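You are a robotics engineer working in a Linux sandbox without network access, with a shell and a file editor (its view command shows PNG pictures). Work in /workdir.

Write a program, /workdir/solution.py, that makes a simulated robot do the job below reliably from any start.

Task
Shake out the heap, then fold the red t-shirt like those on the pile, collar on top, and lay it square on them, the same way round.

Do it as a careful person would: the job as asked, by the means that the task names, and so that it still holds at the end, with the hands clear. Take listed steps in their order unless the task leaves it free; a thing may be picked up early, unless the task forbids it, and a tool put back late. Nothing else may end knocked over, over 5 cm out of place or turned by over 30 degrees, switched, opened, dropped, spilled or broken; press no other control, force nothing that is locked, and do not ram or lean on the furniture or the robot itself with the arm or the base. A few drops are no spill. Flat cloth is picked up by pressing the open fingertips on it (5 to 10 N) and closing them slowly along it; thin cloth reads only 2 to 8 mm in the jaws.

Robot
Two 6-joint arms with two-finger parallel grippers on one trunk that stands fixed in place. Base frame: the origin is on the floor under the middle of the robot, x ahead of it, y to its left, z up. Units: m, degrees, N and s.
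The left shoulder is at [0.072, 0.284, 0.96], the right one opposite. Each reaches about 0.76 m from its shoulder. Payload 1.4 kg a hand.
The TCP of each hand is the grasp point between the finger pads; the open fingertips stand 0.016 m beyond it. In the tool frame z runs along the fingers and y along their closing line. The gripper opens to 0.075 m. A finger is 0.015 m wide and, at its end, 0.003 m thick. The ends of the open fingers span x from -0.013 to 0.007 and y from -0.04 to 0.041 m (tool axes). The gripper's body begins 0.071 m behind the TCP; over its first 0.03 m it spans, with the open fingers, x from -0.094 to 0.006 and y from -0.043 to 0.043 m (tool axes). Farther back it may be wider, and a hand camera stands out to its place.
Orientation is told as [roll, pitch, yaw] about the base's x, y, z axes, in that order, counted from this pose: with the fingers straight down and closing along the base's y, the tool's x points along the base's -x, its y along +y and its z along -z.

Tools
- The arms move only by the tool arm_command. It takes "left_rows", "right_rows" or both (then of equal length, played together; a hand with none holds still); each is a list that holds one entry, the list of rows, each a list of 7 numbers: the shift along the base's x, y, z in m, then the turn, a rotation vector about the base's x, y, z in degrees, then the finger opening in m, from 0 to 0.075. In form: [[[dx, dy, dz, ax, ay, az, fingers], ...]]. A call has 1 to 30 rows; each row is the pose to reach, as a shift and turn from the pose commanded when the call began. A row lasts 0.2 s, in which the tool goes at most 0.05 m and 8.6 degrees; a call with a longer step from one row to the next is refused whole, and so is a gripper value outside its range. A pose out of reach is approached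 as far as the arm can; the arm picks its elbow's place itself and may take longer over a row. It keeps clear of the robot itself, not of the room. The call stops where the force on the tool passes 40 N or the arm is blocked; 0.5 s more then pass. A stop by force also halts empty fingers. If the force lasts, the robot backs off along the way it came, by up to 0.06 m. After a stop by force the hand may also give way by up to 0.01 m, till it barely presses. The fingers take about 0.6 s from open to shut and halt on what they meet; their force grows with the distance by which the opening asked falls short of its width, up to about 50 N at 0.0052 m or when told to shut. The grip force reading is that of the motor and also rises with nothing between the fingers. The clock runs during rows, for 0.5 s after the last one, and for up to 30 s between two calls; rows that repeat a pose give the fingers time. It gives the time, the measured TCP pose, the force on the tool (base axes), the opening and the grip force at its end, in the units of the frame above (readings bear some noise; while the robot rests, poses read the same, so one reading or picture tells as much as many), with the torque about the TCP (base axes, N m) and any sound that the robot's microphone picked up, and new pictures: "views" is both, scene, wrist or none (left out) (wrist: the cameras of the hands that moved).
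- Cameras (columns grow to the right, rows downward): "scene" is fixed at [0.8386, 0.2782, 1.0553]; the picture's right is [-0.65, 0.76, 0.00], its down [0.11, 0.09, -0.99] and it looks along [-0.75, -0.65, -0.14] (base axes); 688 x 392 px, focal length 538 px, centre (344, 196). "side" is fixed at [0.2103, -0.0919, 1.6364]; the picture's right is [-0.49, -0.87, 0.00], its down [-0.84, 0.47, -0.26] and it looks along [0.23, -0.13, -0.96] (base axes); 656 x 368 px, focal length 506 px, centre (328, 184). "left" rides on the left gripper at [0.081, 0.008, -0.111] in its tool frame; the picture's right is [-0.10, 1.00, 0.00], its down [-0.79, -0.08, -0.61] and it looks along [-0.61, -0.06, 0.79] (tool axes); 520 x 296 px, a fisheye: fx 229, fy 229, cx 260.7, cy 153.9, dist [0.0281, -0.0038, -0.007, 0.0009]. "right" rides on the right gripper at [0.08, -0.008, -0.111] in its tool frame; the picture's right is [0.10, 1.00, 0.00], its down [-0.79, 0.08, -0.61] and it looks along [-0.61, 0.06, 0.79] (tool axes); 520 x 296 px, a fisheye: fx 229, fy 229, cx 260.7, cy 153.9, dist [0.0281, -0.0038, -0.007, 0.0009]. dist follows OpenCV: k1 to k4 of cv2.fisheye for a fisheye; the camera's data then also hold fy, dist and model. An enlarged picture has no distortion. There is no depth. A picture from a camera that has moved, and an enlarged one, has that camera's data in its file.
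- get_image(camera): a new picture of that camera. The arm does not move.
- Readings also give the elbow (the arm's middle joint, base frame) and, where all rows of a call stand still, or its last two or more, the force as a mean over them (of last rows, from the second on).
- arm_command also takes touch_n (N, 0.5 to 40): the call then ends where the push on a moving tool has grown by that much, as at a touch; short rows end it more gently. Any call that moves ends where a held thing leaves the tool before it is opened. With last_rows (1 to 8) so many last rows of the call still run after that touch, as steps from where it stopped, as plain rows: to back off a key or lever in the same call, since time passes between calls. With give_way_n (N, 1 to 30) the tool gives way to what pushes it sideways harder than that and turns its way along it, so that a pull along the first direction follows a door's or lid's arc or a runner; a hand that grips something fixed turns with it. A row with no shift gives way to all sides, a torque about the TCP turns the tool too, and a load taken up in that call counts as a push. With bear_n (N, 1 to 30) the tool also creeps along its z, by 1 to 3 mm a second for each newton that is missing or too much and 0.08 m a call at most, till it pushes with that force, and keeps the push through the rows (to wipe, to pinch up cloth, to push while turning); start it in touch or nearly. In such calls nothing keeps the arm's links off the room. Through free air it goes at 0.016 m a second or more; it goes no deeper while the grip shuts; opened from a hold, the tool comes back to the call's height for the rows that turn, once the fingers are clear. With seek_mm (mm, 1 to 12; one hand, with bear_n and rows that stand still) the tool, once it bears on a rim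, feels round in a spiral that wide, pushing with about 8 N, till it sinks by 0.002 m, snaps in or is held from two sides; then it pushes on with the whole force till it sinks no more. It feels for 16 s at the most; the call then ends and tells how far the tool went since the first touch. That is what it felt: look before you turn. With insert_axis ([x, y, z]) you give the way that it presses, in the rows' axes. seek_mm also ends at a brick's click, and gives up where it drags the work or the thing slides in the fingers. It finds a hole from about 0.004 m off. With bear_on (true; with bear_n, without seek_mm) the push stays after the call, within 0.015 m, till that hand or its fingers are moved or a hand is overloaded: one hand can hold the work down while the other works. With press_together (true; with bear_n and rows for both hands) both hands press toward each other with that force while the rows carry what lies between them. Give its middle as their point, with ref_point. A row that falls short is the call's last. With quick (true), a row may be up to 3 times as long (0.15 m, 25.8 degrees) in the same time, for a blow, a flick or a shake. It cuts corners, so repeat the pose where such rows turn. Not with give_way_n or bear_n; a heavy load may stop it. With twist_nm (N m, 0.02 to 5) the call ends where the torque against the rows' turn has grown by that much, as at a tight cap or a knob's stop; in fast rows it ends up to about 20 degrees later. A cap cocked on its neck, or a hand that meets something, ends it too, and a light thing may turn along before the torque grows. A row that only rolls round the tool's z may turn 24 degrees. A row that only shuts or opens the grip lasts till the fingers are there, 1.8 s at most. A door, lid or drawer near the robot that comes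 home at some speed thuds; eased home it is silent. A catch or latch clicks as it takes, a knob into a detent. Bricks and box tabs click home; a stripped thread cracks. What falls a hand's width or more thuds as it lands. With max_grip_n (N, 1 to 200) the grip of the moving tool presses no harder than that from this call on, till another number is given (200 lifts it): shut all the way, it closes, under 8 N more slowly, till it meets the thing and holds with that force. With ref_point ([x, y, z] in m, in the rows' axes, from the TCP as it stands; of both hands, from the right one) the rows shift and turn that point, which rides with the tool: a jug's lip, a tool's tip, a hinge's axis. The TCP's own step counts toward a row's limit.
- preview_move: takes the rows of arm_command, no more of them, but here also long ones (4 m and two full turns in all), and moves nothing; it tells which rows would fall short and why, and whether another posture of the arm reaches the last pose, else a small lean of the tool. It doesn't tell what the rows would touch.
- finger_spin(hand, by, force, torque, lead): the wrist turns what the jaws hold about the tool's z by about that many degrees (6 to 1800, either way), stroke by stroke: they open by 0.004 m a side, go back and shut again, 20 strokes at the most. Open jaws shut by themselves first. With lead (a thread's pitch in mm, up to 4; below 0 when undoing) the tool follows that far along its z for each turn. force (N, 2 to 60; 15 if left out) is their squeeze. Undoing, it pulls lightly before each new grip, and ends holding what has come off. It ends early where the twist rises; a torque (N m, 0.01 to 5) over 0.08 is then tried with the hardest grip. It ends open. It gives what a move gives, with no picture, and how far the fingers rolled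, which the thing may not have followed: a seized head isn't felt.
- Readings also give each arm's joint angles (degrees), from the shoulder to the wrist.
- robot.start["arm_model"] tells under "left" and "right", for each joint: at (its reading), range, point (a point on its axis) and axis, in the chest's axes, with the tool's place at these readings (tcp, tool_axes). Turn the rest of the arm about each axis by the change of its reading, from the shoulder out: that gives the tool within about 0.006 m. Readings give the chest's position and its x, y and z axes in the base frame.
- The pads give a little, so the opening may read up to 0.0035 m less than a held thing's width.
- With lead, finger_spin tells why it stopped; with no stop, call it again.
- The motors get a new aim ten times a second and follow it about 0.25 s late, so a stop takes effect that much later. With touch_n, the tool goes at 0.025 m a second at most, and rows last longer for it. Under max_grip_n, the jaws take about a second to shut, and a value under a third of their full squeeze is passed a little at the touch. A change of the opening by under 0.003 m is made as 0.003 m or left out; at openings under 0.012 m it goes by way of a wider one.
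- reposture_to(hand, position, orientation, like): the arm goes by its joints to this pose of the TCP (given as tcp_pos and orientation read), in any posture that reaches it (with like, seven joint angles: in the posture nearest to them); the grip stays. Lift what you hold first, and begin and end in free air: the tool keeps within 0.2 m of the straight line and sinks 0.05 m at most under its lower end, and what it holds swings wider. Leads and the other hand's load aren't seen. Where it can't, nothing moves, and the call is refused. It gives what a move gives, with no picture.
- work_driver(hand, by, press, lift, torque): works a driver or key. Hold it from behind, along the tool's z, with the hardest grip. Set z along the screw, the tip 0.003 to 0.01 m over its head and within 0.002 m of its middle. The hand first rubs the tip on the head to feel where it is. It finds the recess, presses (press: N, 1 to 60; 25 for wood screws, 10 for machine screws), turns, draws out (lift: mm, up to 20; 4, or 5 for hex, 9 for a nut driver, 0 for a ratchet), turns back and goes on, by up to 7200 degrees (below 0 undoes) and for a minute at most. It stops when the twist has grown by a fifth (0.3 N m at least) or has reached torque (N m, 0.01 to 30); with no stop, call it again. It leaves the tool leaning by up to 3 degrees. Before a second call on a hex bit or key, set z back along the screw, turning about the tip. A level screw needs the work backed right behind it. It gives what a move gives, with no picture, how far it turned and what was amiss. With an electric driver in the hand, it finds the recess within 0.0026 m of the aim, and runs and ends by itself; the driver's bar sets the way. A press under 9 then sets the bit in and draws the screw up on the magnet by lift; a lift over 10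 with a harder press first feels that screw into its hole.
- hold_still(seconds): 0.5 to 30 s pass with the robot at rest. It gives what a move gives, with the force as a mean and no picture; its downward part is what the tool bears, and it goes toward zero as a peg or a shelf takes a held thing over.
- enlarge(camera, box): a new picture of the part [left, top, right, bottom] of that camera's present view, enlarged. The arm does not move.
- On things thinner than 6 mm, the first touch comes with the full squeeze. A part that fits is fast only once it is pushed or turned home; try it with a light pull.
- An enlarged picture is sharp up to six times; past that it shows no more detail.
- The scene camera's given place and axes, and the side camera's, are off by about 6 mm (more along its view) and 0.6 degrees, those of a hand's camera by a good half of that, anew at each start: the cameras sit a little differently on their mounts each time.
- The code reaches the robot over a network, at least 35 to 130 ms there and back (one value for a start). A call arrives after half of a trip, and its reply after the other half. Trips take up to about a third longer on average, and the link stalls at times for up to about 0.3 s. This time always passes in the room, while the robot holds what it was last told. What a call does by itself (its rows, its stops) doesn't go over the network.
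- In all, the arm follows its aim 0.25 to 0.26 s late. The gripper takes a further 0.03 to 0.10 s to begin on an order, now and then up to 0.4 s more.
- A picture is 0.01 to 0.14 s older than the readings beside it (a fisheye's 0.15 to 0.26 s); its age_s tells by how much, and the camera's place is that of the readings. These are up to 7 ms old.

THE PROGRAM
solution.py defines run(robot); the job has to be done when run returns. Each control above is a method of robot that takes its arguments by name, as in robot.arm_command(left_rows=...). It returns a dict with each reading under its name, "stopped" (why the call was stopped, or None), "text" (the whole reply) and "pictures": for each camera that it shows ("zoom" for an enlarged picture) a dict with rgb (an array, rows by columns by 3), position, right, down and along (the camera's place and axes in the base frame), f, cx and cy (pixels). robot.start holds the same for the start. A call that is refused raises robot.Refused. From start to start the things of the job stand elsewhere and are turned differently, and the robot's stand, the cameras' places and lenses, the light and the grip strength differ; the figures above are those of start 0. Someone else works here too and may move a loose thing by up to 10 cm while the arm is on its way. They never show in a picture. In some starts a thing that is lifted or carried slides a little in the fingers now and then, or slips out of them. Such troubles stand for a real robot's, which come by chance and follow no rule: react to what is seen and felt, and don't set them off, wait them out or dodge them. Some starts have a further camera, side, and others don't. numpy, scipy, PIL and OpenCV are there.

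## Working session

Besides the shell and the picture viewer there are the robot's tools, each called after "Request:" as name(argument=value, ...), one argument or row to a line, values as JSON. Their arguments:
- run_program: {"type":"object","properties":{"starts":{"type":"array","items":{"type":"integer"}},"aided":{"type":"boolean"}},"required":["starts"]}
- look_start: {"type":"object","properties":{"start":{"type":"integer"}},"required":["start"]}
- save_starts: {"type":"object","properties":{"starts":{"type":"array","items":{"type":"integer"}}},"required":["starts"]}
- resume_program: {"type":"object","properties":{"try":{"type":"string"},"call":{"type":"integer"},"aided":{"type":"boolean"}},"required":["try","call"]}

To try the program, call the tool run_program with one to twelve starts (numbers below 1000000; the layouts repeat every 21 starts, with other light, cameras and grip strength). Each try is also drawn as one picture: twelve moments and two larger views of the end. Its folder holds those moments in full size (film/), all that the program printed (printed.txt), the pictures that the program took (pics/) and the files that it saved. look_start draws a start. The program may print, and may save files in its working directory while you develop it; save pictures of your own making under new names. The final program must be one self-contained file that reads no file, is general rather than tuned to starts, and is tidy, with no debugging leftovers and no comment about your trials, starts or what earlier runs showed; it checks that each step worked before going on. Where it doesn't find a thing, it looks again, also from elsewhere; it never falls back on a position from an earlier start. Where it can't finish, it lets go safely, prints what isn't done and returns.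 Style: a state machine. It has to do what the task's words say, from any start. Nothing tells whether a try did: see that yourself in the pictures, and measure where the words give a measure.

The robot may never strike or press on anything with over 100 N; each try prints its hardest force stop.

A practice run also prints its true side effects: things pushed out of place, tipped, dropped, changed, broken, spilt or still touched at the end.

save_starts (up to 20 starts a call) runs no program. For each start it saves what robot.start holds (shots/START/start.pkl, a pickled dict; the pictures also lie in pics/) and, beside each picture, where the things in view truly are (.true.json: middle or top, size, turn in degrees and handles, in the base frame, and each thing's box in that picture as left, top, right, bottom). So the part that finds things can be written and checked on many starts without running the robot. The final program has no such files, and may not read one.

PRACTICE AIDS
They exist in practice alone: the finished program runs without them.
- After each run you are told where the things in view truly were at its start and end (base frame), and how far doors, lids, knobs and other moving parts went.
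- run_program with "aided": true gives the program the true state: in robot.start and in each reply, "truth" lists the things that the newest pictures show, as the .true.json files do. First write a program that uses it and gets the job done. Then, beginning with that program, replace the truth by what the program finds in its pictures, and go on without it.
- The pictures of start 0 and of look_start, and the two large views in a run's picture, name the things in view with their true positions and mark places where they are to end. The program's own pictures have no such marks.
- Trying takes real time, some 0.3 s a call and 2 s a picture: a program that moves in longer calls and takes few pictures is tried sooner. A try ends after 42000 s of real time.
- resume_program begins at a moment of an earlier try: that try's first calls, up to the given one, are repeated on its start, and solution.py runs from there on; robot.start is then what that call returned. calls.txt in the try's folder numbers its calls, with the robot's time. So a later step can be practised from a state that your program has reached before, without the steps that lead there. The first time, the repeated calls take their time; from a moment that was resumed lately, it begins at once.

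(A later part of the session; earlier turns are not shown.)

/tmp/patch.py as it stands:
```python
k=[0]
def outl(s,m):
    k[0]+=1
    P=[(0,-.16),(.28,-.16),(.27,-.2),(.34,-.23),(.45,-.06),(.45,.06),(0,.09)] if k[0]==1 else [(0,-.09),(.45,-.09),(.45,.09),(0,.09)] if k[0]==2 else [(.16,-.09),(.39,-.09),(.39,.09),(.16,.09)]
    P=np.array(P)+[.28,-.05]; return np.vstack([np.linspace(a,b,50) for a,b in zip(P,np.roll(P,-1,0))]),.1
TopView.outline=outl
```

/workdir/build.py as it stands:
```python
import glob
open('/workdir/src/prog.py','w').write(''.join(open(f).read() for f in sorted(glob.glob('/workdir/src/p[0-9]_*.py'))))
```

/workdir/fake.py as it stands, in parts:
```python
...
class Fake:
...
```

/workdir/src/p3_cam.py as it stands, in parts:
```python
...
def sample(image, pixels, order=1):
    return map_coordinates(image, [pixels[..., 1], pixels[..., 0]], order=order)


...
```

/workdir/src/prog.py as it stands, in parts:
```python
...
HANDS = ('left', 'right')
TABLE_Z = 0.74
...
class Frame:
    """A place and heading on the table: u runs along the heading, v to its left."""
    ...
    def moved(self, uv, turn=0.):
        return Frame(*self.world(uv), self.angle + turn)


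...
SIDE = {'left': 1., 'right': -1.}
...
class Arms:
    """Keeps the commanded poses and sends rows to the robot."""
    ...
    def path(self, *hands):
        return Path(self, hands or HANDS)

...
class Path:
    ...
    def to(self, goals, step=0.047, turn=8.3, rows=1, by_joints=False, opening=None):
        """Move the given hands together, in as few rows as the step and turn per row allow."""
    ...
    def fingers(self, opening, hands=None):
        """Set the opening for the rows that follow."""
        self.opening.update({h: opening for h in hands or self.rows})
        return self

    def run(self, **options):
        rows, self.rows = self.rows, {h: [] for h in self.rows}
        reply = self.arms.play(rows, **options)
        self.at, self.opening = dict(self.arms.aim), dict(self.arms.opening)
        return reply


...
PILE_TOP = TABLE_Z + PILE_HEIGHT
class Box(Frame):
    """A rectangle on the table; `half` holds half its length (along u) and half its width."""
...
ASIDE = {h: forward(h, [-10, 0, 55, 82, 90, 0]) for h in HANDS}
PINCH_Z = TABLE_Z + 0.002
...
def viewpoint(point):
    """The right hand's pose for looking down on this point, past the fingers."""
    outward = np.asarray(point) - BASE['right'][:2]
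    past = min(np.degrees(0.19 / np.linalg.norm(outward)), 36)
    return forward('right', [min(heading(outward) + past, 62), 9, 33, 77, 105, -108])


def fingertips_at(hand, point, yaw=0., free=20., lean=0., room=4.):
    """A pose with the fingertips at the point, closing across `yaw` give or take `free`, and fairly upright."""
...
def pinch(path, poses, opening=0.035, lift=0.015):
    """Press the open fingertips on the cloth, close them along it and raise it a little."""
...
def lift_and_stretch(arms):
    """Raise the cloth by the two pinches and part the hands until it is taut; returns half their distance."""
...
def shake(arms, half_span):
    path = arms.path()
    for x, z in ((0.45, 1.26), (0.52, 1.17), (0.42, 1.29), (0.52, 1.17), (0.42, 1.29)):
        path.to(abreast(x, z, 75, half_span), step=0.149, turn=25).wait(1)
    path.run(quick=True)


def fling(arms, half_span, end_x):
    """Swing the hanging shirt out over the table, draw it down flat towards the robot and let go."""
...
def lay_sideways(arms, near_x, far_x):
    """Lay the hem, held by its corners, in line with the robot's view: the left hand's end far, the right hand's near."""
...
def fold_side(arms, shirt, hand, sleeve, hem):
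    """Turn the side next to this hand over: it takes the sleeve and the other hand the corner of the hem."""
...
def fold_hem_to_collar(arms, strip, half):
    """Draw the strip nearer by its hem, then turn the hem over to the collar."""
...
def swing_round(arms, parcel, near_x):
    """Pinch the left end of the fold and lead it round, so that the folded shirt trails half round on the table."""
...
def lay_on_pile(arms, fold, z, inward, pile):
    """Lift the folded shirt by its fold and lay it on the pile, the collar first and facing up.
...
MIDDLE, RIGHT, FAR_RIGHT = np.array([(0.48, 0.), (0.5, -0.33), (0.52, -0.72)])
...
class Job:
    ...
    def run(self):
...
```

```bash
cd /workdir && cat src/p7_slide.py
```

```text
# ------------------------------------------------ sliding the tray and pile
#
# The pile lies where only the right hand reaches, and only two hands can lay the shirt neatly. So the pile is
# towed in by a fingertip on its top and, once the shirt lies on it, pushed back by two fingertips at its side.
# Either way it runs on an arc whose curvature grows with the distance between its middle and the line of force.
# Places are rows of (x, y, angle).

SHOULDER = BASE['right'][:2]
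TOWED_RADIUS, PUSHED_RADIUS = 0.112, 0.095
TOW_AREA = np.array([0.072, 0.053])
PUSH_REACH = (([20, 40, 60, 80, 94, 98], [0.675, 0.65, 0.605, 0.545, 0.51, 0]),
              ([58, 62, 80, 100, 120, 140, 160], [0, 0.59, 0.54, 0.485, 0.44, 0.405, 0.38]))
TRAY_PARKING = Frame(0.72, -0.29, 0)


def tray_hold(tray):
    """The place on the tray's near wall, towards its right end, and the heading along that wall."""
    tray = tray.lengthwise(45)
    return tray.moved(tray.half * [-1, 1] + [0.045, -0.002])


def slide_tray(arms, start, end):
    """Pinch the tray's wall at one hold and slide it to another, in a bow round the shirt's heap."""
    def at(hold, above=0.):
        return {'right': within_reach('right', at_height(hold.origin, TABLE_Z + 0.042 + above), tool(hold.angle, 46))}

    path = arms.path('right').fingers(0.045).to(at(start, 0.08), by_joints=True).to(at(start), step=0.02)
    path.fingers(0.).wait(1).run(max_grip_n=15)
    if not arms.holds('right'):
        raise Trouble("the fingers missed the tray's wall")
    if np.linalg.norm(end.origin - start.origin) > 0.15:
        azimuth = 0.7 * max(heading(hold.origin - SHOULDER) for hold in (start, end))
        path.to(at(Frame(*SHOULDER + 0.63 * towards(azimuth), azimuth + 25), 0.002), step=0.03, turn=6)
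    path.to(at(end, 0.002), step=0.03, turn=6).wait(1).run()
    let_go(path, ['right'], 0.04).to(at(end, 0.08), step=0.03).run(max_grip_n=200)


def on_arc(start, end, share):
    """The place after this share of the arc from start to end."""
    turn = end[..., 2] - start[..., 2]
    scale = share * np.sinc(share * turn / 360) / np.sinc(turn / 360)
    chord = turned(end[..., :2] - start[..., :2], (share - 1) * turn / 2) * scale[..., None]
    return start + np.concatenate([chord, share * turn[..., None]], -1)


def course_of(start, end):
    """The way that the pile's middle goes along the arc, in the pile's own axes, and its turn in radians."""
    turn = end[..., 2] - start[..., 2]
    return turned(end[..., :2] - start[..., :2], -start[..., 2] - turn / 2) / np.sinc(turn / 360)[..., None], np.radians(turn)


def tow_holds(start, end, half):
    """Where on the pile to press for each arc, and a cost that is infinite where it can't be done."""
    course, turn = course_of(start, end)
    length = np.linalg.norm(course, axis=-1) + 1e-9
    course = course / length[..., None]
    ahead = np.linspace(-0.06, 0.08, 8)[:, None]
    holds = ahead[..., None] * course + (TOWED_RADIUS ** 2 * turn / length)[..., None] * course[..., ::-1] * [1, -1]
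    costs = np.where((abs(holds) < TOW_AREA).all(-1), length * (2 + 40 * np.maximum(0.03 - ahead, 0)), np.inf)
    for share in (0, 0.5, 1):
        place = on_arc(start, end, share)
        point = place[..., :2] + turned(holds, place[..., 2])
        reach = np.linalg.norm(point - SHOULDER, axis=-1)
        costs += np.where((point[..., 0] > 0.28) & (reach < 0.675), 4 * np.maximum(reach - 0.58, 0), np.inf)
    best = costs.argmin(0), np.arange(len(turn))
    return holds[best], costs[best]


def push_holds(start, end, half):
    """For each arc: where on the pile's side to push, heading which way and with which roll of the hand; and the cost."""
    course, turn = course_of(start, end)
    face = np.round(heading(course) / 90)
    ahead, aside = (turned(course, -90 * face) + 1e-9).T
    depth, width = np.where(face % 2, half[1], half[0]), np.where(face % 2, half[0], half[1])
    line = -(PUSHED_RADIUS ** 2 * turn + depth * aside) / ahead
    offset = np.clip(line, 0.058 - width, width - 0.058)
    hold = turned(np.column_stack([-depth, offset]), 90 * face)
    slant, beside = abs(aside / ahead) / 0.45, abs(line - offset) / 0.025
    costs = np.where((slant < 1) & (beside < 1), 2 * ahead + 0.5 * slant ** 4 + 0.5 * beside ** 4, np.inf) + [[0], [0.3]]
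    for share in (0, 0.5, 1):
        place = on_arc(start, end, share)
        point, direction = place[:, :2] + turned(hold, place[:, 2]), place[:, 2] + 90 * face
        across_arm = abs(wrap(direction - heading(point - SHOULDER)))
        spare = np.array([np.interp(across_arm, *reach) for reach in PUSH_REACH]) - np.linalg.norm(point - SHOULDER, axis=-1)
        behind = point[:, 0] - (0.16 if share else 0.19) * np.cos(np.radians(direction))
        costs += np.where((spare > 0) & (behind > TRUNK_FRONT + 0.02), 5 * np.maximum(0.03 - spare, 0), np.inf)
    return np.column_stack([hold, 90 * face, 180 * costs.argmin(0)]), costs.min(0)


def plan_slide(pile, goal, tolerance, holds_for, allowed):
    """The first arc, as (hold, end), of the cheapest way to the goal; None if it is best to stay.

    Random arcs are added backwards from the goal; of the places they start at, the best in each neighbourhood is kept.
    """
    def arcs(starts, ends):
        holds, costs = holds_for(starts, ends, pile.half)
        free = allowed(on_arc(starts, ends, 0.33)) & allowed(on_arc(starts, ends, 0.67)) & allowed(ends)
        length, turn = np.linalg.norm((ends - starts)[:, :2], axis=1), abs(ends - starts)[:, 2]
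        return holds, np.where(free & (length < 0.3) & (turn < 100), 1 + costs, np.inf)

    def off_goal(places):
        off = places - goal
        return ((off[..., :2] / tolerance[:2]) ** 2).sum(-1) + (wrap(off[..., 2]) / tolerance[2]) ** 2

    random = np.random.default_rng(0)
    close = goal + random.normal(size=(1500, 3)) * tolerance * random.uniform(0, 2, (1500, 1))
    places, to_go = close, off_goal(close)
    for _ in range(5):
        parents = random.integers(len(places), size=20000)
        length = random.uniform(0.02, 0.3, len(parents))
        turn = random.uniform(-1, 1, len(parents)) * np.minimum(750 * length, 100)
        starts = places[parents] + np.column_stack([length[:, None] * towards(random.uniform(0, 360, len(parents))), turn])
        places, to_go = np.vstack([places, starts]), np.r_[to_go, to_go[parents] + arcs(starts, places[parents])[1]]
        order = np.argsort(to_go)[:np.isfinite(to_go).sum()]
        cells = np.round(places[order] / [0.02, 0.02, 10]) @ [1e6, 1e3, 1]
        keep = order[np.unique(cells, return_index=True)[1]]
        places, to_go = places[keep], to_go[keep]
    ends, to_go = np.vstack([close, places]), np.r_[off_goal(close), to_go]
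    ends[:, 2] = pile.angle + wrap(ends[:, 2] - pile.angle)
    holds, costs = arcs(np.broadcast_to(pile.place, ends.shape), ends)
    best = (costs + to_go).argmin()
    return (holds[best], ends[best]) if costs[best] + to_go[best] < off_goal(pile.place) else None


def tow(arms, hold, start, end):
    """Press on the pile at `hold` and lead it along the arc, turning the fingers with it."""
    places = [on_arc(start, end, share) for share in np.linspace(0, 1, 7)]
    points = [Frame(*place).world(hold) for place in places]
    spin = np.array([place[2] - heading(point - SHOULDER) for place, point in zip(places, points)])

    def at(i, above=None):
        outward = points[i] - SHOULDER
        depth = np.interp(np.linalg.norm(outward), [0.25, 0.33, 0.48, 0.62], [0.012, 0.018, 0.027, 0.038])
        for lean in range(10, 60, 2):
            R = tool(heading(outward), lean, np.clip(spin[i] - spin[3], -60, 60))
            p = at_height(points[i], PILE_TOP) - FINGERTIP * R[:, 2]
            if slack('right', p - depth * UP, R) > 4:
                break
        return {'right': (p + (-depth if above is None else above) * UP, R)}

    path = arms.path('right').fingers(0.)
    path.to(at(0, 0.08), by_joints=True).to(at(0, 0.012), step=0.025).to(at(0), step=0.015).wait(1)
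    for i in range(1, len(points)):
        path.to(at(i), step=0.03)
    path.wait(1).to(at(-1, 0.02), step=0.02).to(at(-1, 0.08)).run()


def push(arms, hold, start, end):
    """Push the pile's lowest shirt with both open fingertips along the arc."""
    leans = range(30, 13, -2) if hold[3] else sorted(range(18, 47, 2), key=lambda lean: abs(lean - 38))

    def at(share, back=0., above=0.):
        contact = Frame(*on_arc(start, end, share)).moved(hold[:2], hold[2])
        tips = at_height(contact.world([-back - (0.006 if hold[3] else 0.01), 0]), TABLE_Z + 0.009 + above)
        poses = [(tips - FINGERTIP * R[:, 2], R) for R in (tool(contact.angle, lean, hold[3]) for lean in leans)]
        return {'right': next((pose for pose in poses if slack('right', *pose) > 3), poses[0])}

    path = arms.path('right').fingers(0.075)
    path.to(at(0, 0.035, 0.12), by_joints=True).to(at(0, 0.035, 0.03), step=0.035).to(at(0, 0.035), step=0.015).run()
    path.to(at(0), step=0.02).run()
    for share in np.linspace(0, 1, 7)[1:]:
        path.to(at(share, -0.005 * share), step=0.025, turn=6)
        if share in (0.5, 1): path.run()
    path.to(at(1, 0.03, 0.01), step=0.025).to(at(1, 0.04, 0.12)).run()
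```

```bash
cd /workdir && cat src/p8_job.py src/dev.py fake.py
```

```text
# ----------------------------------------------------------------- the job

MIDDLE, RIGHT, FAR_RIGHT = np.array([(0.48, 0.), (0.5, -0.33), (0.52, -0.72)])
WORK_AREA = Box(0.55, 0., 0, [0.35, 0.24])
CLEAR_NECKLINE = 4.5
MOST_VISITS = {'inspect_shirt': 14, 'fetch_pile': 12, 'return_pile': 14}


class Job:
    """A state machine: each state looks, checks what was done before, takes one step and returns the next state."""

    def __init__(self, robot):
        self.arms, self.eyes = Arms(robot), Eyes(robot)
        self.visits = Counter()
        self.tray = self.tray_home = self.pile = self.pile_home = None
        self.shirt_at, self.shirt, self.parcel = RIGHT, None, None
        self.hem_shakes, self.other_face, self.sideways = 0, None, None
        self.pile_away, self.stacked, self.given_up = False, False, False
        self.not_done = []

    def run(self):
        state = self.find_table
        while state:
            self.visits[state.__name__] += 1
            if self.visits[state.__name__] > MOST_VISITS.get(state.__name__, 6):
                state = self.give_up(state)
                continue
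            try:
                state = state()
            except Trouble as trouble:
                print(f'{state.__name__}: {trouble}')
                self.free_hands()
        print('Not done: ' + '; '.join(self.not_done) if self.not_done else 'The shirt lies folded on the pile.')

    def give_up(self, state):
        """Note what is left undone and go on to what can still be put back."""
        if state == self.finish:
            return None
        if state == self.return_tray:
            self.not_done.append('the tray is not back in its place')
            return self.finish
        if state == self.return_pile:
            self.not_done.append('the pile is not back in its place')
        else:
            self.not_done.append(f'the shirt is not folded on the pile ({state.__name__} failed)')
        self.given_up = True
        if self.pile_away and state != self.return_pile:
            return self.return_pile
        return self.return_tray if self.tray_home else self.finish

    def free_hands(self):
        """Put down whatever the hands still hold, and raise them."""
        arms = self.arms
        for _ in range(3):
            try:
                path = arms.path()
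                carrying = [h for h in HANDS if arms.holds(h) and arms.aim[h][0][2] > TABLE_Z + 0.2]
                if len(carrying) == 1:
                    idle = other(carrying[0])
                    path.fingers(0.04, [idle]).to({idle: ASIDE[idle]}, by_joints=True)
                for x, z, lean in ((0.55, 1.15, 75), (0.56, 0.9, 45), (self.hem_x + 0.06, 0.78, 10)) if carrying else ():
                    poses = abreast(x, z, lean, 0.125 * (len(carrying) - 1), 0.05 * self.pile_away)
                    path.to({h: poses[h] for h in carrying})
                low = [h for h in HANDS if path.at[h][0][2] < TABLE_Z + 0.2]
                draw_back(let_go(path), low).by(0.04 * UP, low).run(max_grip_n=200)
                return arms.get_in_step()
            except Trouble as trouble:
                print(f'freeing the hands: {trouble}')

    # ---- looking

    @property
    def hem_x(self):
        """How far from the robot to lay the hem."""
        return np.clip(self.eyes.corner[0] + 0.025, 0.26, 0.41)

    def look(self, point):
        goals = {'right': viewpoint(point)}
        if np.linalg.norm(self.arms.aim['left'][0] - ASIDE['left'][0]) > 0.02:
            goals['left'] = ASIDE['left']
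        path = self.arms.path(*goals).to(goals, by_joints=True, opening=0.).wait(2)
        return self.eyes.survey(path.run(views='wrist'), 'right')

    def find(self, name, finder, point):
        """Look for a thing where it should be, then all along the table; returns it and the view."""
        for place in (point, point + [0, 0.12], point - [0, 0.12], MIDDLE, RIGHT, FAR_RIGHT):
            view = self.look(place)
            thing = finder(self.eyes, view)
            if thing:
                return thing, view
        raise Trouble(f'the {name} is not to be seen')

    def find_shirt(self):
        cloth, view = self.find('shirt', find_cloth, self.shirt_at)
        middle = cloth.points.mean(0)
        if cloth.top.in_sight(cloth.outline).mean() < 0.95 and np.linalg.norm(middle - self.shirt_at) > 0.04:
            cloth, view = self.find('shirt', find_cloth, middle)
        self.shirt_at = cloth.points.mean(0)
        return cloth, view

    # ---- making room

    def find_table(self):
        arms, eyes = self.arms, self.eyes
        if not eyes.calibrate(arms.reply):
            swing = 12 * self.visits['find_table']
            goals = {'left': forward('left', [swing - 30, 2, 44, 81, 60, 112]), 'right': viewpoint(MIDDLE - [0, swing / 500])}
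            if not eyes.calibrate(arms.path().to(goals, by_joints=True, opening=0.).wait(2).run(views='wrist')):
                raise Trouble("the table's corner is not to be seen")
        near, left = eyes.corner
        goals = {'left': leaning('left', [max(near + 0.02, 0.27), left - 0.08, 0.83], 0, -16), 'right': viewpoint(MIDDLE)}
        eyes.calibrate(arms.path().to(goals, by_joints=True, opening=0.).wait(2).run(views='wrist'))
        return self.park_tray

    def park_tray(self):
        """Slide the tray out of the only place that both hands reach."""
        self.tray = self.find('tray', find_tray, self.tray.origin if self.tray else MIDDLE)[0].lengthwise(45)
        if WORK_AREA.gap(self.tray.place, self.tray.half) > 0:
            return self.inspect_shirt
        self.tray_home = self.tray_home or self.tray
        slide_tray(self.arms, tray_hold(self.tray), TRAY_PARKING)
        self.tray = Box(*TRAY_PARKING.moved([0.085, -0.1]).place, self.tray.half)
        return self.park_tray

    # ---- spreading the shirt out

    def inspect_shirt(self):
        """Judge how the shirt lies, and take the step that brings it nearer to lying flat on its face."""
        cloth, view = self.find_shirt()
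        sideways, self.sideways = self.sideways, None
        if sideways:
            return self.shake_by_hem(cloth, [cloth.tip(125, sideways[0]), cloth.tip(55, sideways[1])])
        length = np.ptp(cloth.outline[:, 0])
        (near_hem, near_likeness), (far_hem, far_likeness) = cloth.hem(0), cloth.hem(180)
        if length > 0.35 and near_likeness > max(0.45, far_likeness) and self.hem_shakes < 4:
            left, right = corners = sorted(near_hem, key=lambda tip: -tip[1])
            self.shirt, half = cloth.body(Frame(*(left + right) / 2, heading(left - right) - 90), HALF_WIDTH)
            flaw = cloth.flaw(self.shirt, half)
            if not flaw and self.face_up(cloth, view):
                return self.turn_over(cloth, corners)
            if flaw or abs(self.shirt.angle) > 8 or np.linalg.norm(self.shirt.origin - [self.hem_x, 0]) > 0.05:
                print(f'shaking again: {flaw or "it lies out of place"}')
                return self.shake_by_hem(cloth, corners)
            return self.fold_left
        if length > 0.19 and far_likeness > 0.45 and self.hem_shakes < 4:
            return self.shake_by_hem(cloth, sorted(far_hem, key=lambda tip: -tip[1]))
        return self.shake_by_ends(cloth)

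    def face_up(self, cloth, view):
        """Whether the front of the collar shows; once both faces have been seen, it is the one that shows it better."""
        clearness = neckline(self.eyes, view, cloth.neck(self.shirt), CLOTH_Z)
        face_up = clearness > (CLEAR_NECKLINE if self.other_face is None else self.other_face)
        if face_up:
            self.other_face = clearness
        return face_up

    def grips(self, cloth, tips, inset, yaws, free):
        return {h: fingertips_at(h, at_height(cloth.inside(tip, inset), PINCH_Z), yaw, free) for h, tip, yaw in zip(HANDS, tips, yaws)}

    def take(self, poses, opening):
        path = self.arms.path().fingers(opening)
        path.to({h: (p + [0, SIDE[h] * 0.04, 0.13], R) for h, (p, R) in poses.items()}, by_joints=True)
        pinch(path, poses, opening, lift=0.03)
        self.shirt_at = MIDDLE

    def shake_by_ends(self, cloth):
        """Take the heap by the two tips that lie farthest apart and shake it out."""
        self.hem_shakes, self.other_face = 0, None
        pairs = cloth.far_ends()
        for tips in pairs[:max(3, len(pairs) // 15)]:
            tips = sorted(tips, key=lambda tip: -tip[1])
            try:
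                poses = self.grips(cloth, tips, 0.008, [heading(tip - BASE[h][:2]) for h, tip in zip(HANDS, tips)], 30)
            except Trouble:
                continue
            self.take(poses, 0.03)
            half_span = lift_and_stretch(self.arms)
            shake(self.arms, half_span)
            fling(self.arms, half_span, self.hem_x + 0.02)
            return self.inspect_shirt
        return self.draw_to_middle(cloth)

    def draw_to_middle(self, cloth):
        """Only one hand reaches the shirt: it lays it where both do."""
        hand = 'left' if self.shirt_at[1] > 0 else 'right'
        tip = cloth.tip(heading(np.array([self.hem_x, 0]) - self.shirt_at))
        point = at_height(cloth.inside(tip, 0.012), PINCH_Z)
        path = self.arms.path().to({other(hand): ASIDE[other(hand)]}, by_joints=True)
        pinch(path, {hand: fingertips_at(hand, point, heading(point - BASE[hand]), 60)}, lift=0.03)
        path.to({hand: leaning(hand, [self.hem_x + 0.12, -SIDE[hand] * 0.06, 0.79], SIDE[hand] * -40)}, step=0.035)
        draw_back(let_go(path, [hand]), [hand]).run()
        self.shirt_at = MIDDLE
        return self.inspect_shirt

    def shake_by_hem(self, cloth, corners):
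        self.hem_shakes += 1
        in_line = abs(corners[0][1] - corners[1][1]) < 0.12
        try:
            poses = self.grips(cloth, corners, 0.014, (-55, 35) if in_line else (0, 0), 15 if in_line else 25)
        except Trouble:
            return self.shake_by_ends(cloth)
        self.take(poses, 0.04)
        fling(self.arms, HALF_WIDTH - 0.012, self.hem_x + 0.015)
        return self.inspect_shirt

    def turn_over(self, cloth, corners):
        """Lay the hem down sideways, so that the hands can then change corners."""
        self.take(self.grips(cloth, corners, 0.014, (0, 0), 25), 0.04)
        near_x = max(self.hem_x + 0.015, 0.29)
        far_x = min(near_x + 0.27, 0.65)
        lay_sideways(self.arms, near_x, far_x)
        self.hem_shakes, self.sideways = 0, [np.array([near_x, 0]), np.array([far_x, 0])]
        return self.inspect_shirt

    # ---- folding

    def start_over(self, flaw):
        print(f'starting over: {flaw}')
        self.hem_shakes, self.stacked = 0, False
        return self.return_pile if self.pile_away else self.inspect_shirt

    def fold_left(self):
        return self.fold('left', self.fold_right)

    def fold_right(self):
        return self.fold('right', self.fold_in_half)

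    def fold(self, hand, then):
        cloth, side = self.find_shirt()[0], SIDE[hand]
        shirt = self.shirt = cloth.follow(self.shirt, side)
        flaw = cloth.flaw_of_side(shirt, side) or hand == 'right' and cloth.flaw_of_fold(shirt, 1)
        if flaw:
            return self.start_over(flaw)
        fold_side(self.arms, shirt, hand, cloth.sleeve_hold(shirt, side), cloth.hem_corner(shirt, side) + [0.016, -0.011])
        return then

    def fold_in_half(self):
        cloth = self.find_shirt()[0]
        strip, half = cloth.body(self.shirt, FOLD_LINE)
        strip = Frame(*strip.origin, heading(cloth.neck(self.shirt).origin - strip.origin))
        flaw = cloth.flaw_of_fold(strip, 1) or cloth.flaw_of_fold(strip, -1)
        if flaw:
            return self.start_over(flaw)
        fold_hem_to_collar(self.arms, strip, max(half, 0.08))
        self.shirt_at = np.array([0.55, strip.origin[1]])
        return self.turn_round

    def find_parcel(self, angle):
        """The folded shirt, headed for its collar, which lies roughly this way; None if it has come undone."""
        view = self.find_shirt()[1]
        parcel = find_parcel(self.eyes, view, TABLE_Z)
        parcel = parcel and parcel.turned_to(angle)
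        return parcel if parcel and (abs(2 * parcel.half - [PARCEL_LENGTH, 2 * FOLD_LINE]) < 0.03).all() else None

    def turn_round(self):
        """Turn the folded shirt so that, flipped onto the pile, it has its collar where the pile's are."""
        parcel = self.find_parcel(0)
        if not parcel:
            return self.start_over('the folded shirt is not square')
        swing_round(self.arms, parcel, max(0.29, self.eyes.corner[0] - 0.02))
        self.shirt_at = MIDDLE
        return self.check_turn

    def check_turn(self):
        self.parcel = self.find_parcel(180)
        if not self.parcel or abs(wrap(self.parcel.angle - 180)) > 25:
            return self.start_over('the folded shirt did not turn as a whole')
        return self.fetch_pile

    # ---- stacking

    def slide_pile(self, goal, tolerance, holds_for, move, obstacles):
        """Slide the pile one arc further; returns False once it is at the goal, or can't come nearer."""
        def allowed(places):
            free = [box.gap(places, self.pile.half) > 0.02 for box in obstacles if box]
            return np.all(free + [places[:, 0] > self.eyes.corner[0] + 0.05], axis=0)

        plan = plan_slide(self.pile, goal, np.array(tolerance), holds_for, allowed)
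        if plan:
            self.pile_away = True
            move(self.arms, plan[0], self.pile.place, plan[1])
            self.pile = Box(*plan[1], self.pile.half)
        return bool(plan)

    def fetch_pile(self):
        pile, view = self.find('pile', find_pile, self.pile.origin if self.pile else FAR_RIGHT)
        if not self.pile_away:
            pile = pile.lengthwise(0)
            ends = [neckline(self.eyes, view, pile.moved([sign * pile.half[0], 0], 90 - 90 * sign), PILE_TOP) for sign in (1, -1)]
            self.pile = self.pile_home = pile.turned_to(pile.angle + (180 if ends[1] > max(2 * ends[0], CLEAR_NECKLINE) else 0))
        self.pile = Box(*pile.lengthwise(self.pile.angle).place, self.pile_home.half)
        beside = self.parcel.corners()[:, 1].min() - self.pile.half[1] - 0.045
        goal = np.array([max(0.42, self.eyes.corner[0] + 0.08), min(beside, -0.22), 0])
        if self.slide_pile(goal, (0.02, 0.015, 6), tow_holds, tow, [self.tray, self.parcel]):
            return self.fetch_pile
        if np.linalg.norm(self.pile.origin - goal[:2]) > 0.06:
            raise Trouble('the pile cannot be brought within reach of both hands')
        return self.stack

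    def stack(self):
        parcel = self.find_parcel(self.parcel.angle)
        if not parcel:
            return self.start_over('the folded shirt has come undone')
        lay_on_pile(self.arms, parcel.moved([-parcel.half[0], 0], 180 * np.sign(-parcel.angle)), TABLE_Z, -1, self.pile)
        return self.check_stack

    def check_stack(self):
        parcel = find_parcel(self.eyes, self.look(self.pile.origin), PILE_TOP)
        parcel = parcel and parcel.turned_to(self.pile.angle)
        if not parcel or (abs(parcel.half - self.pile.half) > 0.02).any():
            self.shirt_at = self.pile.origin
            return self.start_over('the shirt came undone on the pile')
        if abs(self.pile.local(parcel.corners()) - self.pile.local(self.pile.corners())).max() > 0.03 and self.visits['check_stack'] < 3:
            lay_on_pile(self.arms, parcel.moved([-parcel.half[0], 0]), PILE_TOP, 1, self.pile)
            return self.check_stack
        self.stacked = True
        return self.return_pile

    # ---- tidying up

    def return_pile(self):
        pile = self.find('pile', find_stack if self.stacked else find_pile, self.pile.origin)[0]
        self.pile = Box(*pile.turned_to(self.pile.angle).place, self.pile_home.half)
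        if self.slide_pile(self.pile_home.place, (0.014, 0.014, 7), push_holds, push, [self.tray]):
            return self.return_pile
        if np.linalg.norm(self.pile.origin - self.pile_home.origin) > 0.045:
            raise Trouble('the pile cannot be pushed to its place')
        self.pile_away = False
        return self.return_tray if self.stacked or self.given_up else self.inspect_shirt

    def return_tray(self):
        home = self.tray_home
        if home:
            self.tray = self.find('tray', find_tray, self.tray.origin)[0].lengthwise(45)
        if not home or np.linalg.norm(self.tray.origin - home.origin) < 0.025 and abs(self.tray.angle - home.angle) < 14:
            return self.finish
        slide_tray(self.arms, tray_hold(self.tray), tray_hold(home))
        self.tray = home
        return self.return_tray

    def finish(self):
        self.arms.path().to(ASIDE, by_joints=True, opening=0.04).run()


def run(robot):
    Job(robot).run()
import sys,time,pickle,re,os
sys.path.insert(0,'/workdir/src')
import numpy as np, cv2
np.set_printoptions(precision=3,suppress=True,linewidth=200)
def log(*a):
    with open('log.txt','a') as f: print(*a,file=f)
def start_no(): return int(re.search(r'start(\d+)',os.getcwd()).group(1))
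class Rec:
    """Dev wrapper: logs and keeps every reply."""
    def __init__(s,robot):
        s._r=robot; s.start=robot.start; s.Refused=robot.Refused; s.n=0; s.T={}; s.job=None; s.dump('start',{},robot.start)
    def dump(s,name,kw,r):
        for t in r.get('truth',[]): s.T[t['name']]=t
        with open('rec.pkl','ab') as f: pickle.dump((s.n,name,kw,r),f)
    def __getattr__(s,name):
        def call(**kw):
            t=time.time(); r=getattr(s._r,name)(**kw); s.n+=1; s.dump(name,kw,r)
            if name=='arm_command':
                extra=[l for l in r['text'].split('\n') if l and not l.startswith(('t:','left_','right_','chest','left joint','right joint'))]
                o=f"#{s.n} t{r['t']:.1f} {time.time()-t:.0f}s"
                for h in('left','right'):
                    if h+'_rows' in kw: o+=f" | {h[0]} {np.array(r[h+'_tcp_pos'])} F{np.array(r[h+'_force']).round().astype(int)} w{r[h+'_gripper_width']*1000:.1f} g{r[h+'_grip_force']:.0f}"
                log(o,r['stopped'] or '',*extra)
                for t in r.get('truth',[]):
                    if t['name'].startswith('red') and kw.get('views')=='both': log('     truth',t['own_corners'],t['neck'],t['lies_open'],t['top_z'])
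            return r
        return call
def load(run):
    o=[]
    with open(f'/workdir/runs/{run}/rec.pkl','rb') as f:
        while True:
            try: o.append(pickle.load(f))
            except EOFError: return o
def picture(top): return (np.clip(top.rgb[::-1,::-1,::-1],0,1.4)*180).astype(np.uint8).copy()
def px(top,p): return (np.array(top.rgb.shape[1::-1])-1-((np.asarray(p)[...,:2]-top.origin)/top.cell)[...,::-1]).round().astype(np.int32)
def sheet(ims,cols,out='/workdir/view/a.jpg'):
    H=max(i.shape[0] for i in ims); W=max(i.shape[1] for i in ims); ims=[np.pad(i,((0,H-i.shape[0]),(0,W-i.shape[1]),(0,0))) for i in ims]
    while len(ims)%cols: ims.append(np.zeros_like(ims[0]))
    cv2.imwrite(out,np.vstack([np.hstack(ims[i:i+cols]) for i in range(0,len(ims),cols)]))
"""Kinematic stand-in to catch crashes and unreachable rows: python3 fake.py RUN:CALL ..."""
import sys,os,pickle,runpy,re,json,glob; sys.path.insert(0,'/workdir/src')
from dev import *
import prog; from prog import *
sys.path.insert(0,'/workdir'); from coll import arm_gap,body_gap
class Fake:
    class Refused(Exception): pass
    def __init__(s,spec):
        T={}; run,c=spec.split(':'); L=load(run); L=L[:int(c)+1] if int(c)>=0 else L; s.start={}; pics={}
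        for _,_,_,r in L:
            s.start.update(r); pics.update(r.get('pictures',{}))
            for t in r.get('truth',[]): T[t['name']]=t
        pics.setdefault('zoom',pics['scene']); s.start['pictures']=pics
        s.start['truth']=list(T.values()); s.start['stopped']=None; s.start['text']=''; s.r=dict(s.start); s.t0=s.r['t']; s.p={h:read_pose(s.r,h) for h in HANDS}; s.bad=[]; s.close=[]; s.n=0
    def arm_command(s,**kw):
        r=s.r=dict(s.r); s.n+=1; seq={h:[s.p[h]]*31 for h in HANDS}
        for h in HANDS:
            if h+'_rows' not in kw: continue
            rows=np.array(kw[h+'_rows'][0]); k=3 if kw.get('quick') else 1; prev=np.zeros(7)
            for i,w in enumerate(rows):
                assert np.linalg.norm(w[:3]-prev[:3])<=.05*k and np.linalg.norm(to_rotvec(from_rotvec(w[3:6])@from_rotvec(prev[3:6]).T))<=8.6*k,('step',h); prev=w
                p,R=s.p[h][0]+w[:3],from_rotvec(w[3:6])@s.p[h][1]
                seq[h][i]=(p,R)
                if slack(h,p,R)<0: s.bad.append((s.n,h,i,p,inverse(h,p,R)))
            s.p[h]=p,R; r[h+'_tcp_pos']=list(p); r[h+'_orientation']=list(Rotation.from_matrix(R@DOWN).as_euler('xyz',degrees=True)); r[h+'_gripper_width']=max(w[6],.003)
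        ok=[i for i in range(len(rows)) if all(inverse(h,*seq[h][i]) is not None for h in HANDS)]
        if ok:
            g=min((arm_gap({h:seq[h][i] for h in HANDS}),i) for i in ok); b=min((body_gap(h,*seq[h][i]),i,h) for i in ok for h in HANDS)
            if g[0]<.025 or b[0]<.015: s.close.append(f'call {s.n} arm {g[0]:.3f}@{g[1]} body {b[0]:.3f}@{b[1]}{b[2][0]}')
        r['t']=r['t']+.2*len(rows)+.6; return r
    def __getattr__(s,n): return lambda **kw:s.r
if __name__=='__main__':
  for spec in sys.argv[1:]:
    n=re.search(r'(\d+)(:-?\d+)?$',spec).group(1); d=f'/tmp/fake_start{n}'; os.makedirs(d,exist_ok=True); os.chdir(d); os.system('rm -f *'); f=Fake(spec)
    if os.path.exists('/tmp/patch.py'): exec(open('/tmp/patch.py').read())
    try: runpy.run_path('/workdir/solution.py')['run'](f)
    except Exception as e:
        import traceback; print(n,[l.strip()[:130] for l in traceback.format_exc().splitlines() if "File" in l or "Error" in l or 'Trouble' in l][-5:])
    print(spec,'t %.0f'%(f.r['t']-f.t0),len(f.bad),f.bad[:3],f.close)
```

```bash
cd /workdir && python3 - <<'E'
import re
f='src/p3_cam.py'; s=open(f).read()
s=s.replace("""    return map_coordinates(image, [pixels[..., 1], pixels[..., 0]], order=order)
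""","""    return map_coordinates(image, pixels.reshape(-1, 2).T[::-1], order=order).reshape(pixels.shape[:-1])
""")
open(f,'w').write(s)
E
python3 build.py; cat /tmp/t8.py; python3 /tmp/t8.py 2>&1 | tail -30; cat coll.py; cat show.py; rm -f /tmp/patch.py
```

```text
import sys,glob; sys.path.insert(0,'/workdir/src'); sys.path.insert(0,'/workdir')
from dev import *
from prog import *
E=Eyes(None); E.calibrate(load('008_start13')[0][3]); E.calibrate(load('011_start13')[1][3])
def views(run):
    L=load(run)
    for i,(n,name,kw,r) in enumerate(L):
        if name=='enlarge': yield n-1,L[i-1][3],r
F=None
for run in('011_start13','016_start13','022_start13','024_start13'):
    for n,r,z in views(run):
        v=E.survey(r,'right'); c=find_cloth(E,v); print(run,n,'area %.3f'%c.area,'len %.3f'%np.ptp(c.outline[:,0]),'hem %.2f %.2f'%(c.hem(0)[1],c.hem(180)[1]))
        if F is None:
            l,rr=sorted(c.hem(0)[0],key=lambda t:-t[1]); F,half=c.body(Frame(*(l+rr)/2,heading(l-rr)-90),.16); print('  ',F.place,half,F.local(c.neck(F).origin),c.flaw(F,half),[(c.sleeve_hold(F,s),c.hem_corner(F,s)) for s in(1,-1)],c.follow(F,1).place)
            class R:
                def enlarge(s,**k): return z
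            E.robot=R(); print('   neck',neckline(E,v,c.neck(F),CLOTH_Z),[neckline(E,v,c.neck(F).moved([-d,0]),CLOTH_Z) for d in(.06,.12,.2)])
        elif run.startswith('016') and c.area>.09: G=c.follow(F,-1); print('  ',G.place,c.flaw_of_side(G,-1),c.flaw_of_fold(G,1),c.sleeve_hold(G,-1),c.hem_corner(G,-1))
        elif run.startswith('016') and c.area>.06: S,h=c.body(G,.088); print('  ',S.place,h,heading(c.neck(G).origin-S.origin),c.flaw_of_fold(S,1),c.flaw_of_fold(S,-1))
        elif not run.startswith('011'):
            for nm,b in(('parcel',find_parcel(E,v,TABLE_Z)),('on pile',find_parcel(E,v,PILE_TOP)),('stack',find_stack(E,v))):
                if b: b=b.turned_to(0); print('  ',nm,b.place,2*b.half)
   [ 0.274 -0.04  -0.886] None None [0.309 0.203] [-0.     0.152]
016_start13 10 area 0.072 len 0.434 hem 0.00 0.00
   [ 0.265 -0.045 -2.486] 0.0838940644722473 -1.2837043080128423 None None
016_start13 15 area 0.036 len 0.220 hem 0.00 0.00
   parcel [ 0.538 -0.06  -4.909] [0.202 0.173]
   on pile [ 0.523 -0.069 -4.95 ] [0.189 0.162]
   stack [ 0.528 -0.066 -4.938] [0.183 0.158]
022_start13 7 area 0.035 len 0.220 hem 0.00 0.00
   parcel [ 0.539 -0.058 -5.499] [0.201 0.173]
   on pile [ 0.524 -0.068 -5.473] [0.188 0.162]
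   stack [ 0.449 -0.297 15.917] [0.215 0.191]
022_start13 14 area 0.051 len 0.292 hem 0.00 0.00
   parcel [ 0.482 -0.314  9.562] [0.255 0.208]
   on pile [ 0.47  -0.308  9.64 ] [0.239 0.195]
   stack [ 0.466 -0.299 18.24 ] [0.243 0.204]
022_start13 22 area 0.044 len 0.254 hem 0.30 0.00
   parcel [  0.577  -0.618 -15.065] [0.23  0.203]
   on pile [  0.555  -0.614 -14.605] [0.215 0.192]
   stack [ 0.571 -0.63   2.058] [0.208 0.199]
024_start13 11 area 0.048 len 0.268 hem 0.00 0.00
   parcel [ 0.504 -0.301 -2.232] [0.242 0.194]
   on pile [ 0.491 -0.296 -2.964] [0.228 0.182]
   stack [ 0.486 -0.295 -0.024] [0.243 0.18 ]
024_start13 15 area 0.045 len 0.214 hem 0.76 0.50
   parcel [  0.484  -0.559 -11.653] [0.193 0.236]
   on pile [  0.468  -0.559 -11.183] [0.18  0.221]
   stack [ 0.478 -0.553 -4.365] [0.165 0.235]
024_start13 21 area 0.033 len 0.246 hem 0.00 0.00
   parcel [  0.558  -0.646 -13.669] [0.207 0.171]
   on pile [  0.537  -0.641 -13.705] [0.194 0.16 ]
import sys,re; sys.path.insert(0,'/workdir/src')
from dev import *
from prog import *
def skeleton(h,p,R):
    q=inverse(h,p,R); s=-SIDE[h]; M=rz(s*q[0]); a=BASE[h]+M@[.02,0,0]; M=M@ry(q[1]); b=a+M@[0,0,UPPER_ARM]; M=M@ry(q[2]-90); b2=b+M@[.05,0,FOREARM_RISE]; c=b+M@[FOREARM,0,FOREARM_RISE]
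    d=p-R@WRIST_TO_TCP; T=lambda *v:p+R@np.array(v,float)
    return [(a,b),(b2,c),(c,d),(d,T(-.044,0,-.08)),(T(-.044,-.02,-.07),T(-.044,.02,-.07)),(T(0,0,-.11),T(.081,0,-.111)),(T(-.03,0,-.06),T(0,0,.01))]
def dist(A,B):
    t=np.linspace(0,1,9)[:,None]; a=np.array([p+t*(q-p) for p,q in A]); b=np.array([p+t*(q-p) for p,q in B])
    return np.linalg.norm(a[:,None,:,None]-b[None,:,None,:],axis=-1).min((2,3))
if 0:
    S=pickle.load(open('runs/014_start13/samples.pkl','rb')); X=[];Y=[]
    for G,t in S:
        if 'body' in t:
            for h in HANDS:
                for l in t.split('\n'):
                    if l.startswith(h) and 'body' in l and len(sys.argv)>1: print(h,G[h][0],inverse(h,*G[h][:2]).round(),l[22:34])
            continue
        if 'row 1' in t: continue
        X.append(dist(*[skeleton(h,*G[h][:2]) for h in HANDS])); Y.append('other arm' in t)
    X=np.array(X);Y=np.array(Y); print(len(Y),Y.sum())
    gap=lambda r:(X-r[:,None]-r[None,:]).min((1,2))
    f=lambda r:np.logaddexp(0,np.where(Y,1,-1)*gap(r)/.004).sum()+(((r-.055)/.02)**2).sum()
    r=minimize(f,np.full(7,.055),method='Powell').x; g=gap(r); print(r,((g<0)!=Y).sum(),'max gap of hits',np.sort(g[Y])[-6:],'min gap of free',np.sort(g[~Y])[:6])
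RAD=np.array([0.06,0.047,0.061,0.025,0.008,0.012,0.014])
def arm_gap(G): return (dist(*[skeleton(h,*G[h][:2]) for h in HANDS])-RAD[:,None]-RAD[None,:]).min()
def body_gap(h,p,R):
    B=np.array([[a+s*(b-a) for s in np.linspace(0,1,7)] for a,b in skeleton(h,p,R)[1:]])
    d=np.stack([np.maximum(B[...,0]-.165,0),np.maximum(np.maximum(B[...,2]-.851,.826-B[...,2]),0)],-1); return (np.linalg.norm(d,axis=-1)-np.array([.047,.038,.025,.007,.018,.014])[:,None]).min()
"""show.py cols width run:call:cam ...   (call may be negative or * for all; cam may be *) -> view/a.jpg"""
import sys; sys.path.insert(0,'/workdir/src')
from base import *
cols,W=int(sys.argv[1]),int(sys.argv[2]); ims=[]; cache={}
for spec in sys.argv[3:]:
    run,call,cam=spec.split(':'); L=cache.setdefault(run,None) or load(run); cache[run]=L
    S=[(n,k,c) for n,_,_,r in L for k,c in r.get('pictures',{}).items() if cam=='*' or k in cam.split(',')]
    if call!='*':
        S=[s for x in call.split(',') for s in([S[int(x)]] if int(x)<0 else [s for s in S if s[0]==int(x)])]
    for n,k,c in S:
        im=c['rgb'][...,::-1].copy(); s=W/im.shape[1]
        im=cv2.resize(im,None,fx=s,fy=s,interpolation=cv2.INTER_AREA if s<1 else cv2.INTER_CUBIC)[:,:W]
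        cv2.putText(im,f'{run} {n} {k}',(4,14),0,.45,(255,255,0),1); ims.append(im)
rows=[]
for i in range(0,len(ims),cols):
    r=ims[i:i+cols]; H=max(x.shape[0] for x in r); M=np.zeros((H,W*cols,3),np.uint8)
    for j,x in enumerate(r): M[:x.shape[0],j*W:j*W+x.shape[1]]=x
    rows.append(M)
cv2.imwrite('/workdir/view/a.jpg',np.vstack(rows))
```

```bash
cd /workdir && cat > /tmp/k1.py <<'E'
import sys; sys.path.insert(0,'/workdir/src'); sys.path.insert(0,'/workdir')
from fake import *
f=Fake('016_start13:0'); A=Arms(f)
def test(name,fn,pt=MIDDLE):
    A.path().to({'left':ASIDE['left'],'right':viewpoint(pt)},by_joints=True,opening=0.).run()
    f.bad=[]; f.close=[]; f.n=0; t=f.r['t']
    try: fn(); A.path().to({'left':ASIDE['left'],'right':viewpoint(pt)},by_joints=True,opening=0.).run(); e=''
    except Exception as x: e=repr(x)
    print(name,'t %.0f'%(f.r['t']-t),e,'bad',len(f.bad),[(b[:3],b[3].round(2),None if b[4] is None else b[4].round()) for b in f.bad[:2]],f.close)
if __name__=='__main__':
  for hx in(.26,.325,.375,.41):
    print('hem_x',hx)
    S=Frame(hx,0,0)
    def fl():
        P={h:fingertips_at(h,[hx+.01,SIDE[h]*.15,PINCH_Z],0,25) for h in HANDS}
        p=A.path().fingers(.04).to({h:(p+[0,SIDE[h]*.04,.13],R) for h,(p,R) in P.items()},by_joints=True); pinch(p,P,.04,.03)
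    test(' fling',lambda:(fl(),fling(A,.148,hx+.015)))
    test(' ends',lambda:(fl(),shake(A,lift_and_stretch(A)-.07),fling(A,.19,hx+.035)))
    nx=max(hx+.015,.29)
    test(' sideways',lambda:(fl(),lay_sideways(A,nx,min(nx+.27,.65))))
    for h in HANDS: test(' fold '+h,lambda:fold_side(A,S,h,np.array([.32,.21]),np.array([.016,.149])))
    test(' half',lambda:fold_hem_to_collar(A,S,.085))
    test(' swing',lambda:swing_round(A,Box(.54,-.02,-4,[.102,.087]),max(.29,hx-.045)))
    test(' lay',lambda:lay_on_pile(A,Frame(.58,-.02,3),TABLE_Z,-1,Box(max(.42,hx+.055),-.24,2,[.102,.087])))
    P=Box(max(.42,hx+.055),-.24,2,[.102,.087])
    test(' relay',lambda:lay_on_pile(A,P.moved([-.1,0]),PILE_TOP,1,P))
E
python3 /tmp/k1.py
```

```text
hem_x 0.26
 fling t 22  bad 0 [] ['call 1 arm 0.178@29 body 0.008@29r', 'call 2 arm 0.178@0 body 0.008@0r', 'call 5 arm 0.174@0 body -0.002@8l']
 ends t 30  bad 0 [] ['call 1 arm 0.178@25 body 0.008@29r', 'call 2 arm 0.178@0 body 0.008@0r']
 sideways t 21  bad 0 [] ['call 1 arm 0.178@24 body 0.008@29r', 'call 2 arm 0.178@1 body 0.008@0l']
 fold left t 24  bad 0 [] []
 fold right t 23  bad 0 [] []
 half t 16  bad 0 [] []
 swing t 22  bad 0 [] []
 lay t 21  bad 0 [] []
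 relay t 21  bad 8 [((1, 'right', 9), array([ 0.46, -0.27,  1.03]), array([   4.,    6.,   90.,   63.,   75., -118.])), ((1, 'right', 10), array([ 0.45, -0.29,  1.01]), array([  -1.,    6.,   96.,   62.,   72., -119.]))] []
hem_x 0.325
 fling t 22  bad 0 [] []
 ends t 29  bad 0 [] []
 sideways t 21  bad 0 [] []
 fold left t 24  bad 0 [] []
 fold right t 23  bad 0 [] []
 half t 17  bad 0 [] []
 swing t 22  bad 0 [] []
 lay t 21  bad 0 [] []
 relay t 21  bad 8 [((1, 'right', 9), array([ 0.46, -0.27,  1.03]), array([   4.,    6.,   90.,   63.,   75., -118.])), ((1, 'right', 10), array([ 0.45, -0.29,  1.01]), array([  -1.,    6.,   96.,   62.,   72., -119.]))] []
hem_x 0.375
 fling t 22  bad 0 [] []
 ends t 29  bad 0 [] []
 sideways t 21  bad 0 [] ['call 3 arm 0.015@23 body 0.118@26r', 'call 4 arm 0.016@2 body 0.119@0r']
 fold left t 23  bad 0 [] []
 fold right t 23  bad 0 [] []
 half t 17  bad 0 [] []
 swing t 22  bad 0 [] []
 lay t 21  bad 0 [] []
 relay t 21  bad 6 [((1, 'right', 10), array([ 0.46, -0.29,  1.01]), array([  -1.,    7.,   95.,   62.,   72., -119.])), ((1, 'right', 11), array([ 0.44, -0.31,  0.98]), array([  -6.,    7.,  100.,   60.,   69., -120.]))] []
hem_x 0.41
 fling t 21  bad 0 [] []
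 ends t 29  bad 0 [] []
 sideways t 21  bad 0 [] ['call 3 arm -0.009@24 body 0.153@26r', 'call 4 arm -0.009@2 body 0.154@0r', 'call 5 arm 0.005@0 body 0.180@0r']
 fold left t 24  bad 0 [] ['call 4 arm 0.014@12 body 0.175@0r']
 fold right t 23  bad 0 [] ['call 4 arm 0.014@11 body 0.175@0l']
 half t 18  bad 0 [] []
 swing t 22  bad 0 [] []
 lay t 22  bad 0 [] []
 relay t 22  bad 8 [((1, 'right', 9), array([ 0.49, -0.25,  1.03]), array([   5.,   13.,   83.,   65.,   72., -118.])), ((1, 'right', 10), array([ 0.48, -0.28,  1.  ]), array([  -0.,   13.,   88.,   64.,   69., -120.]))] []
```

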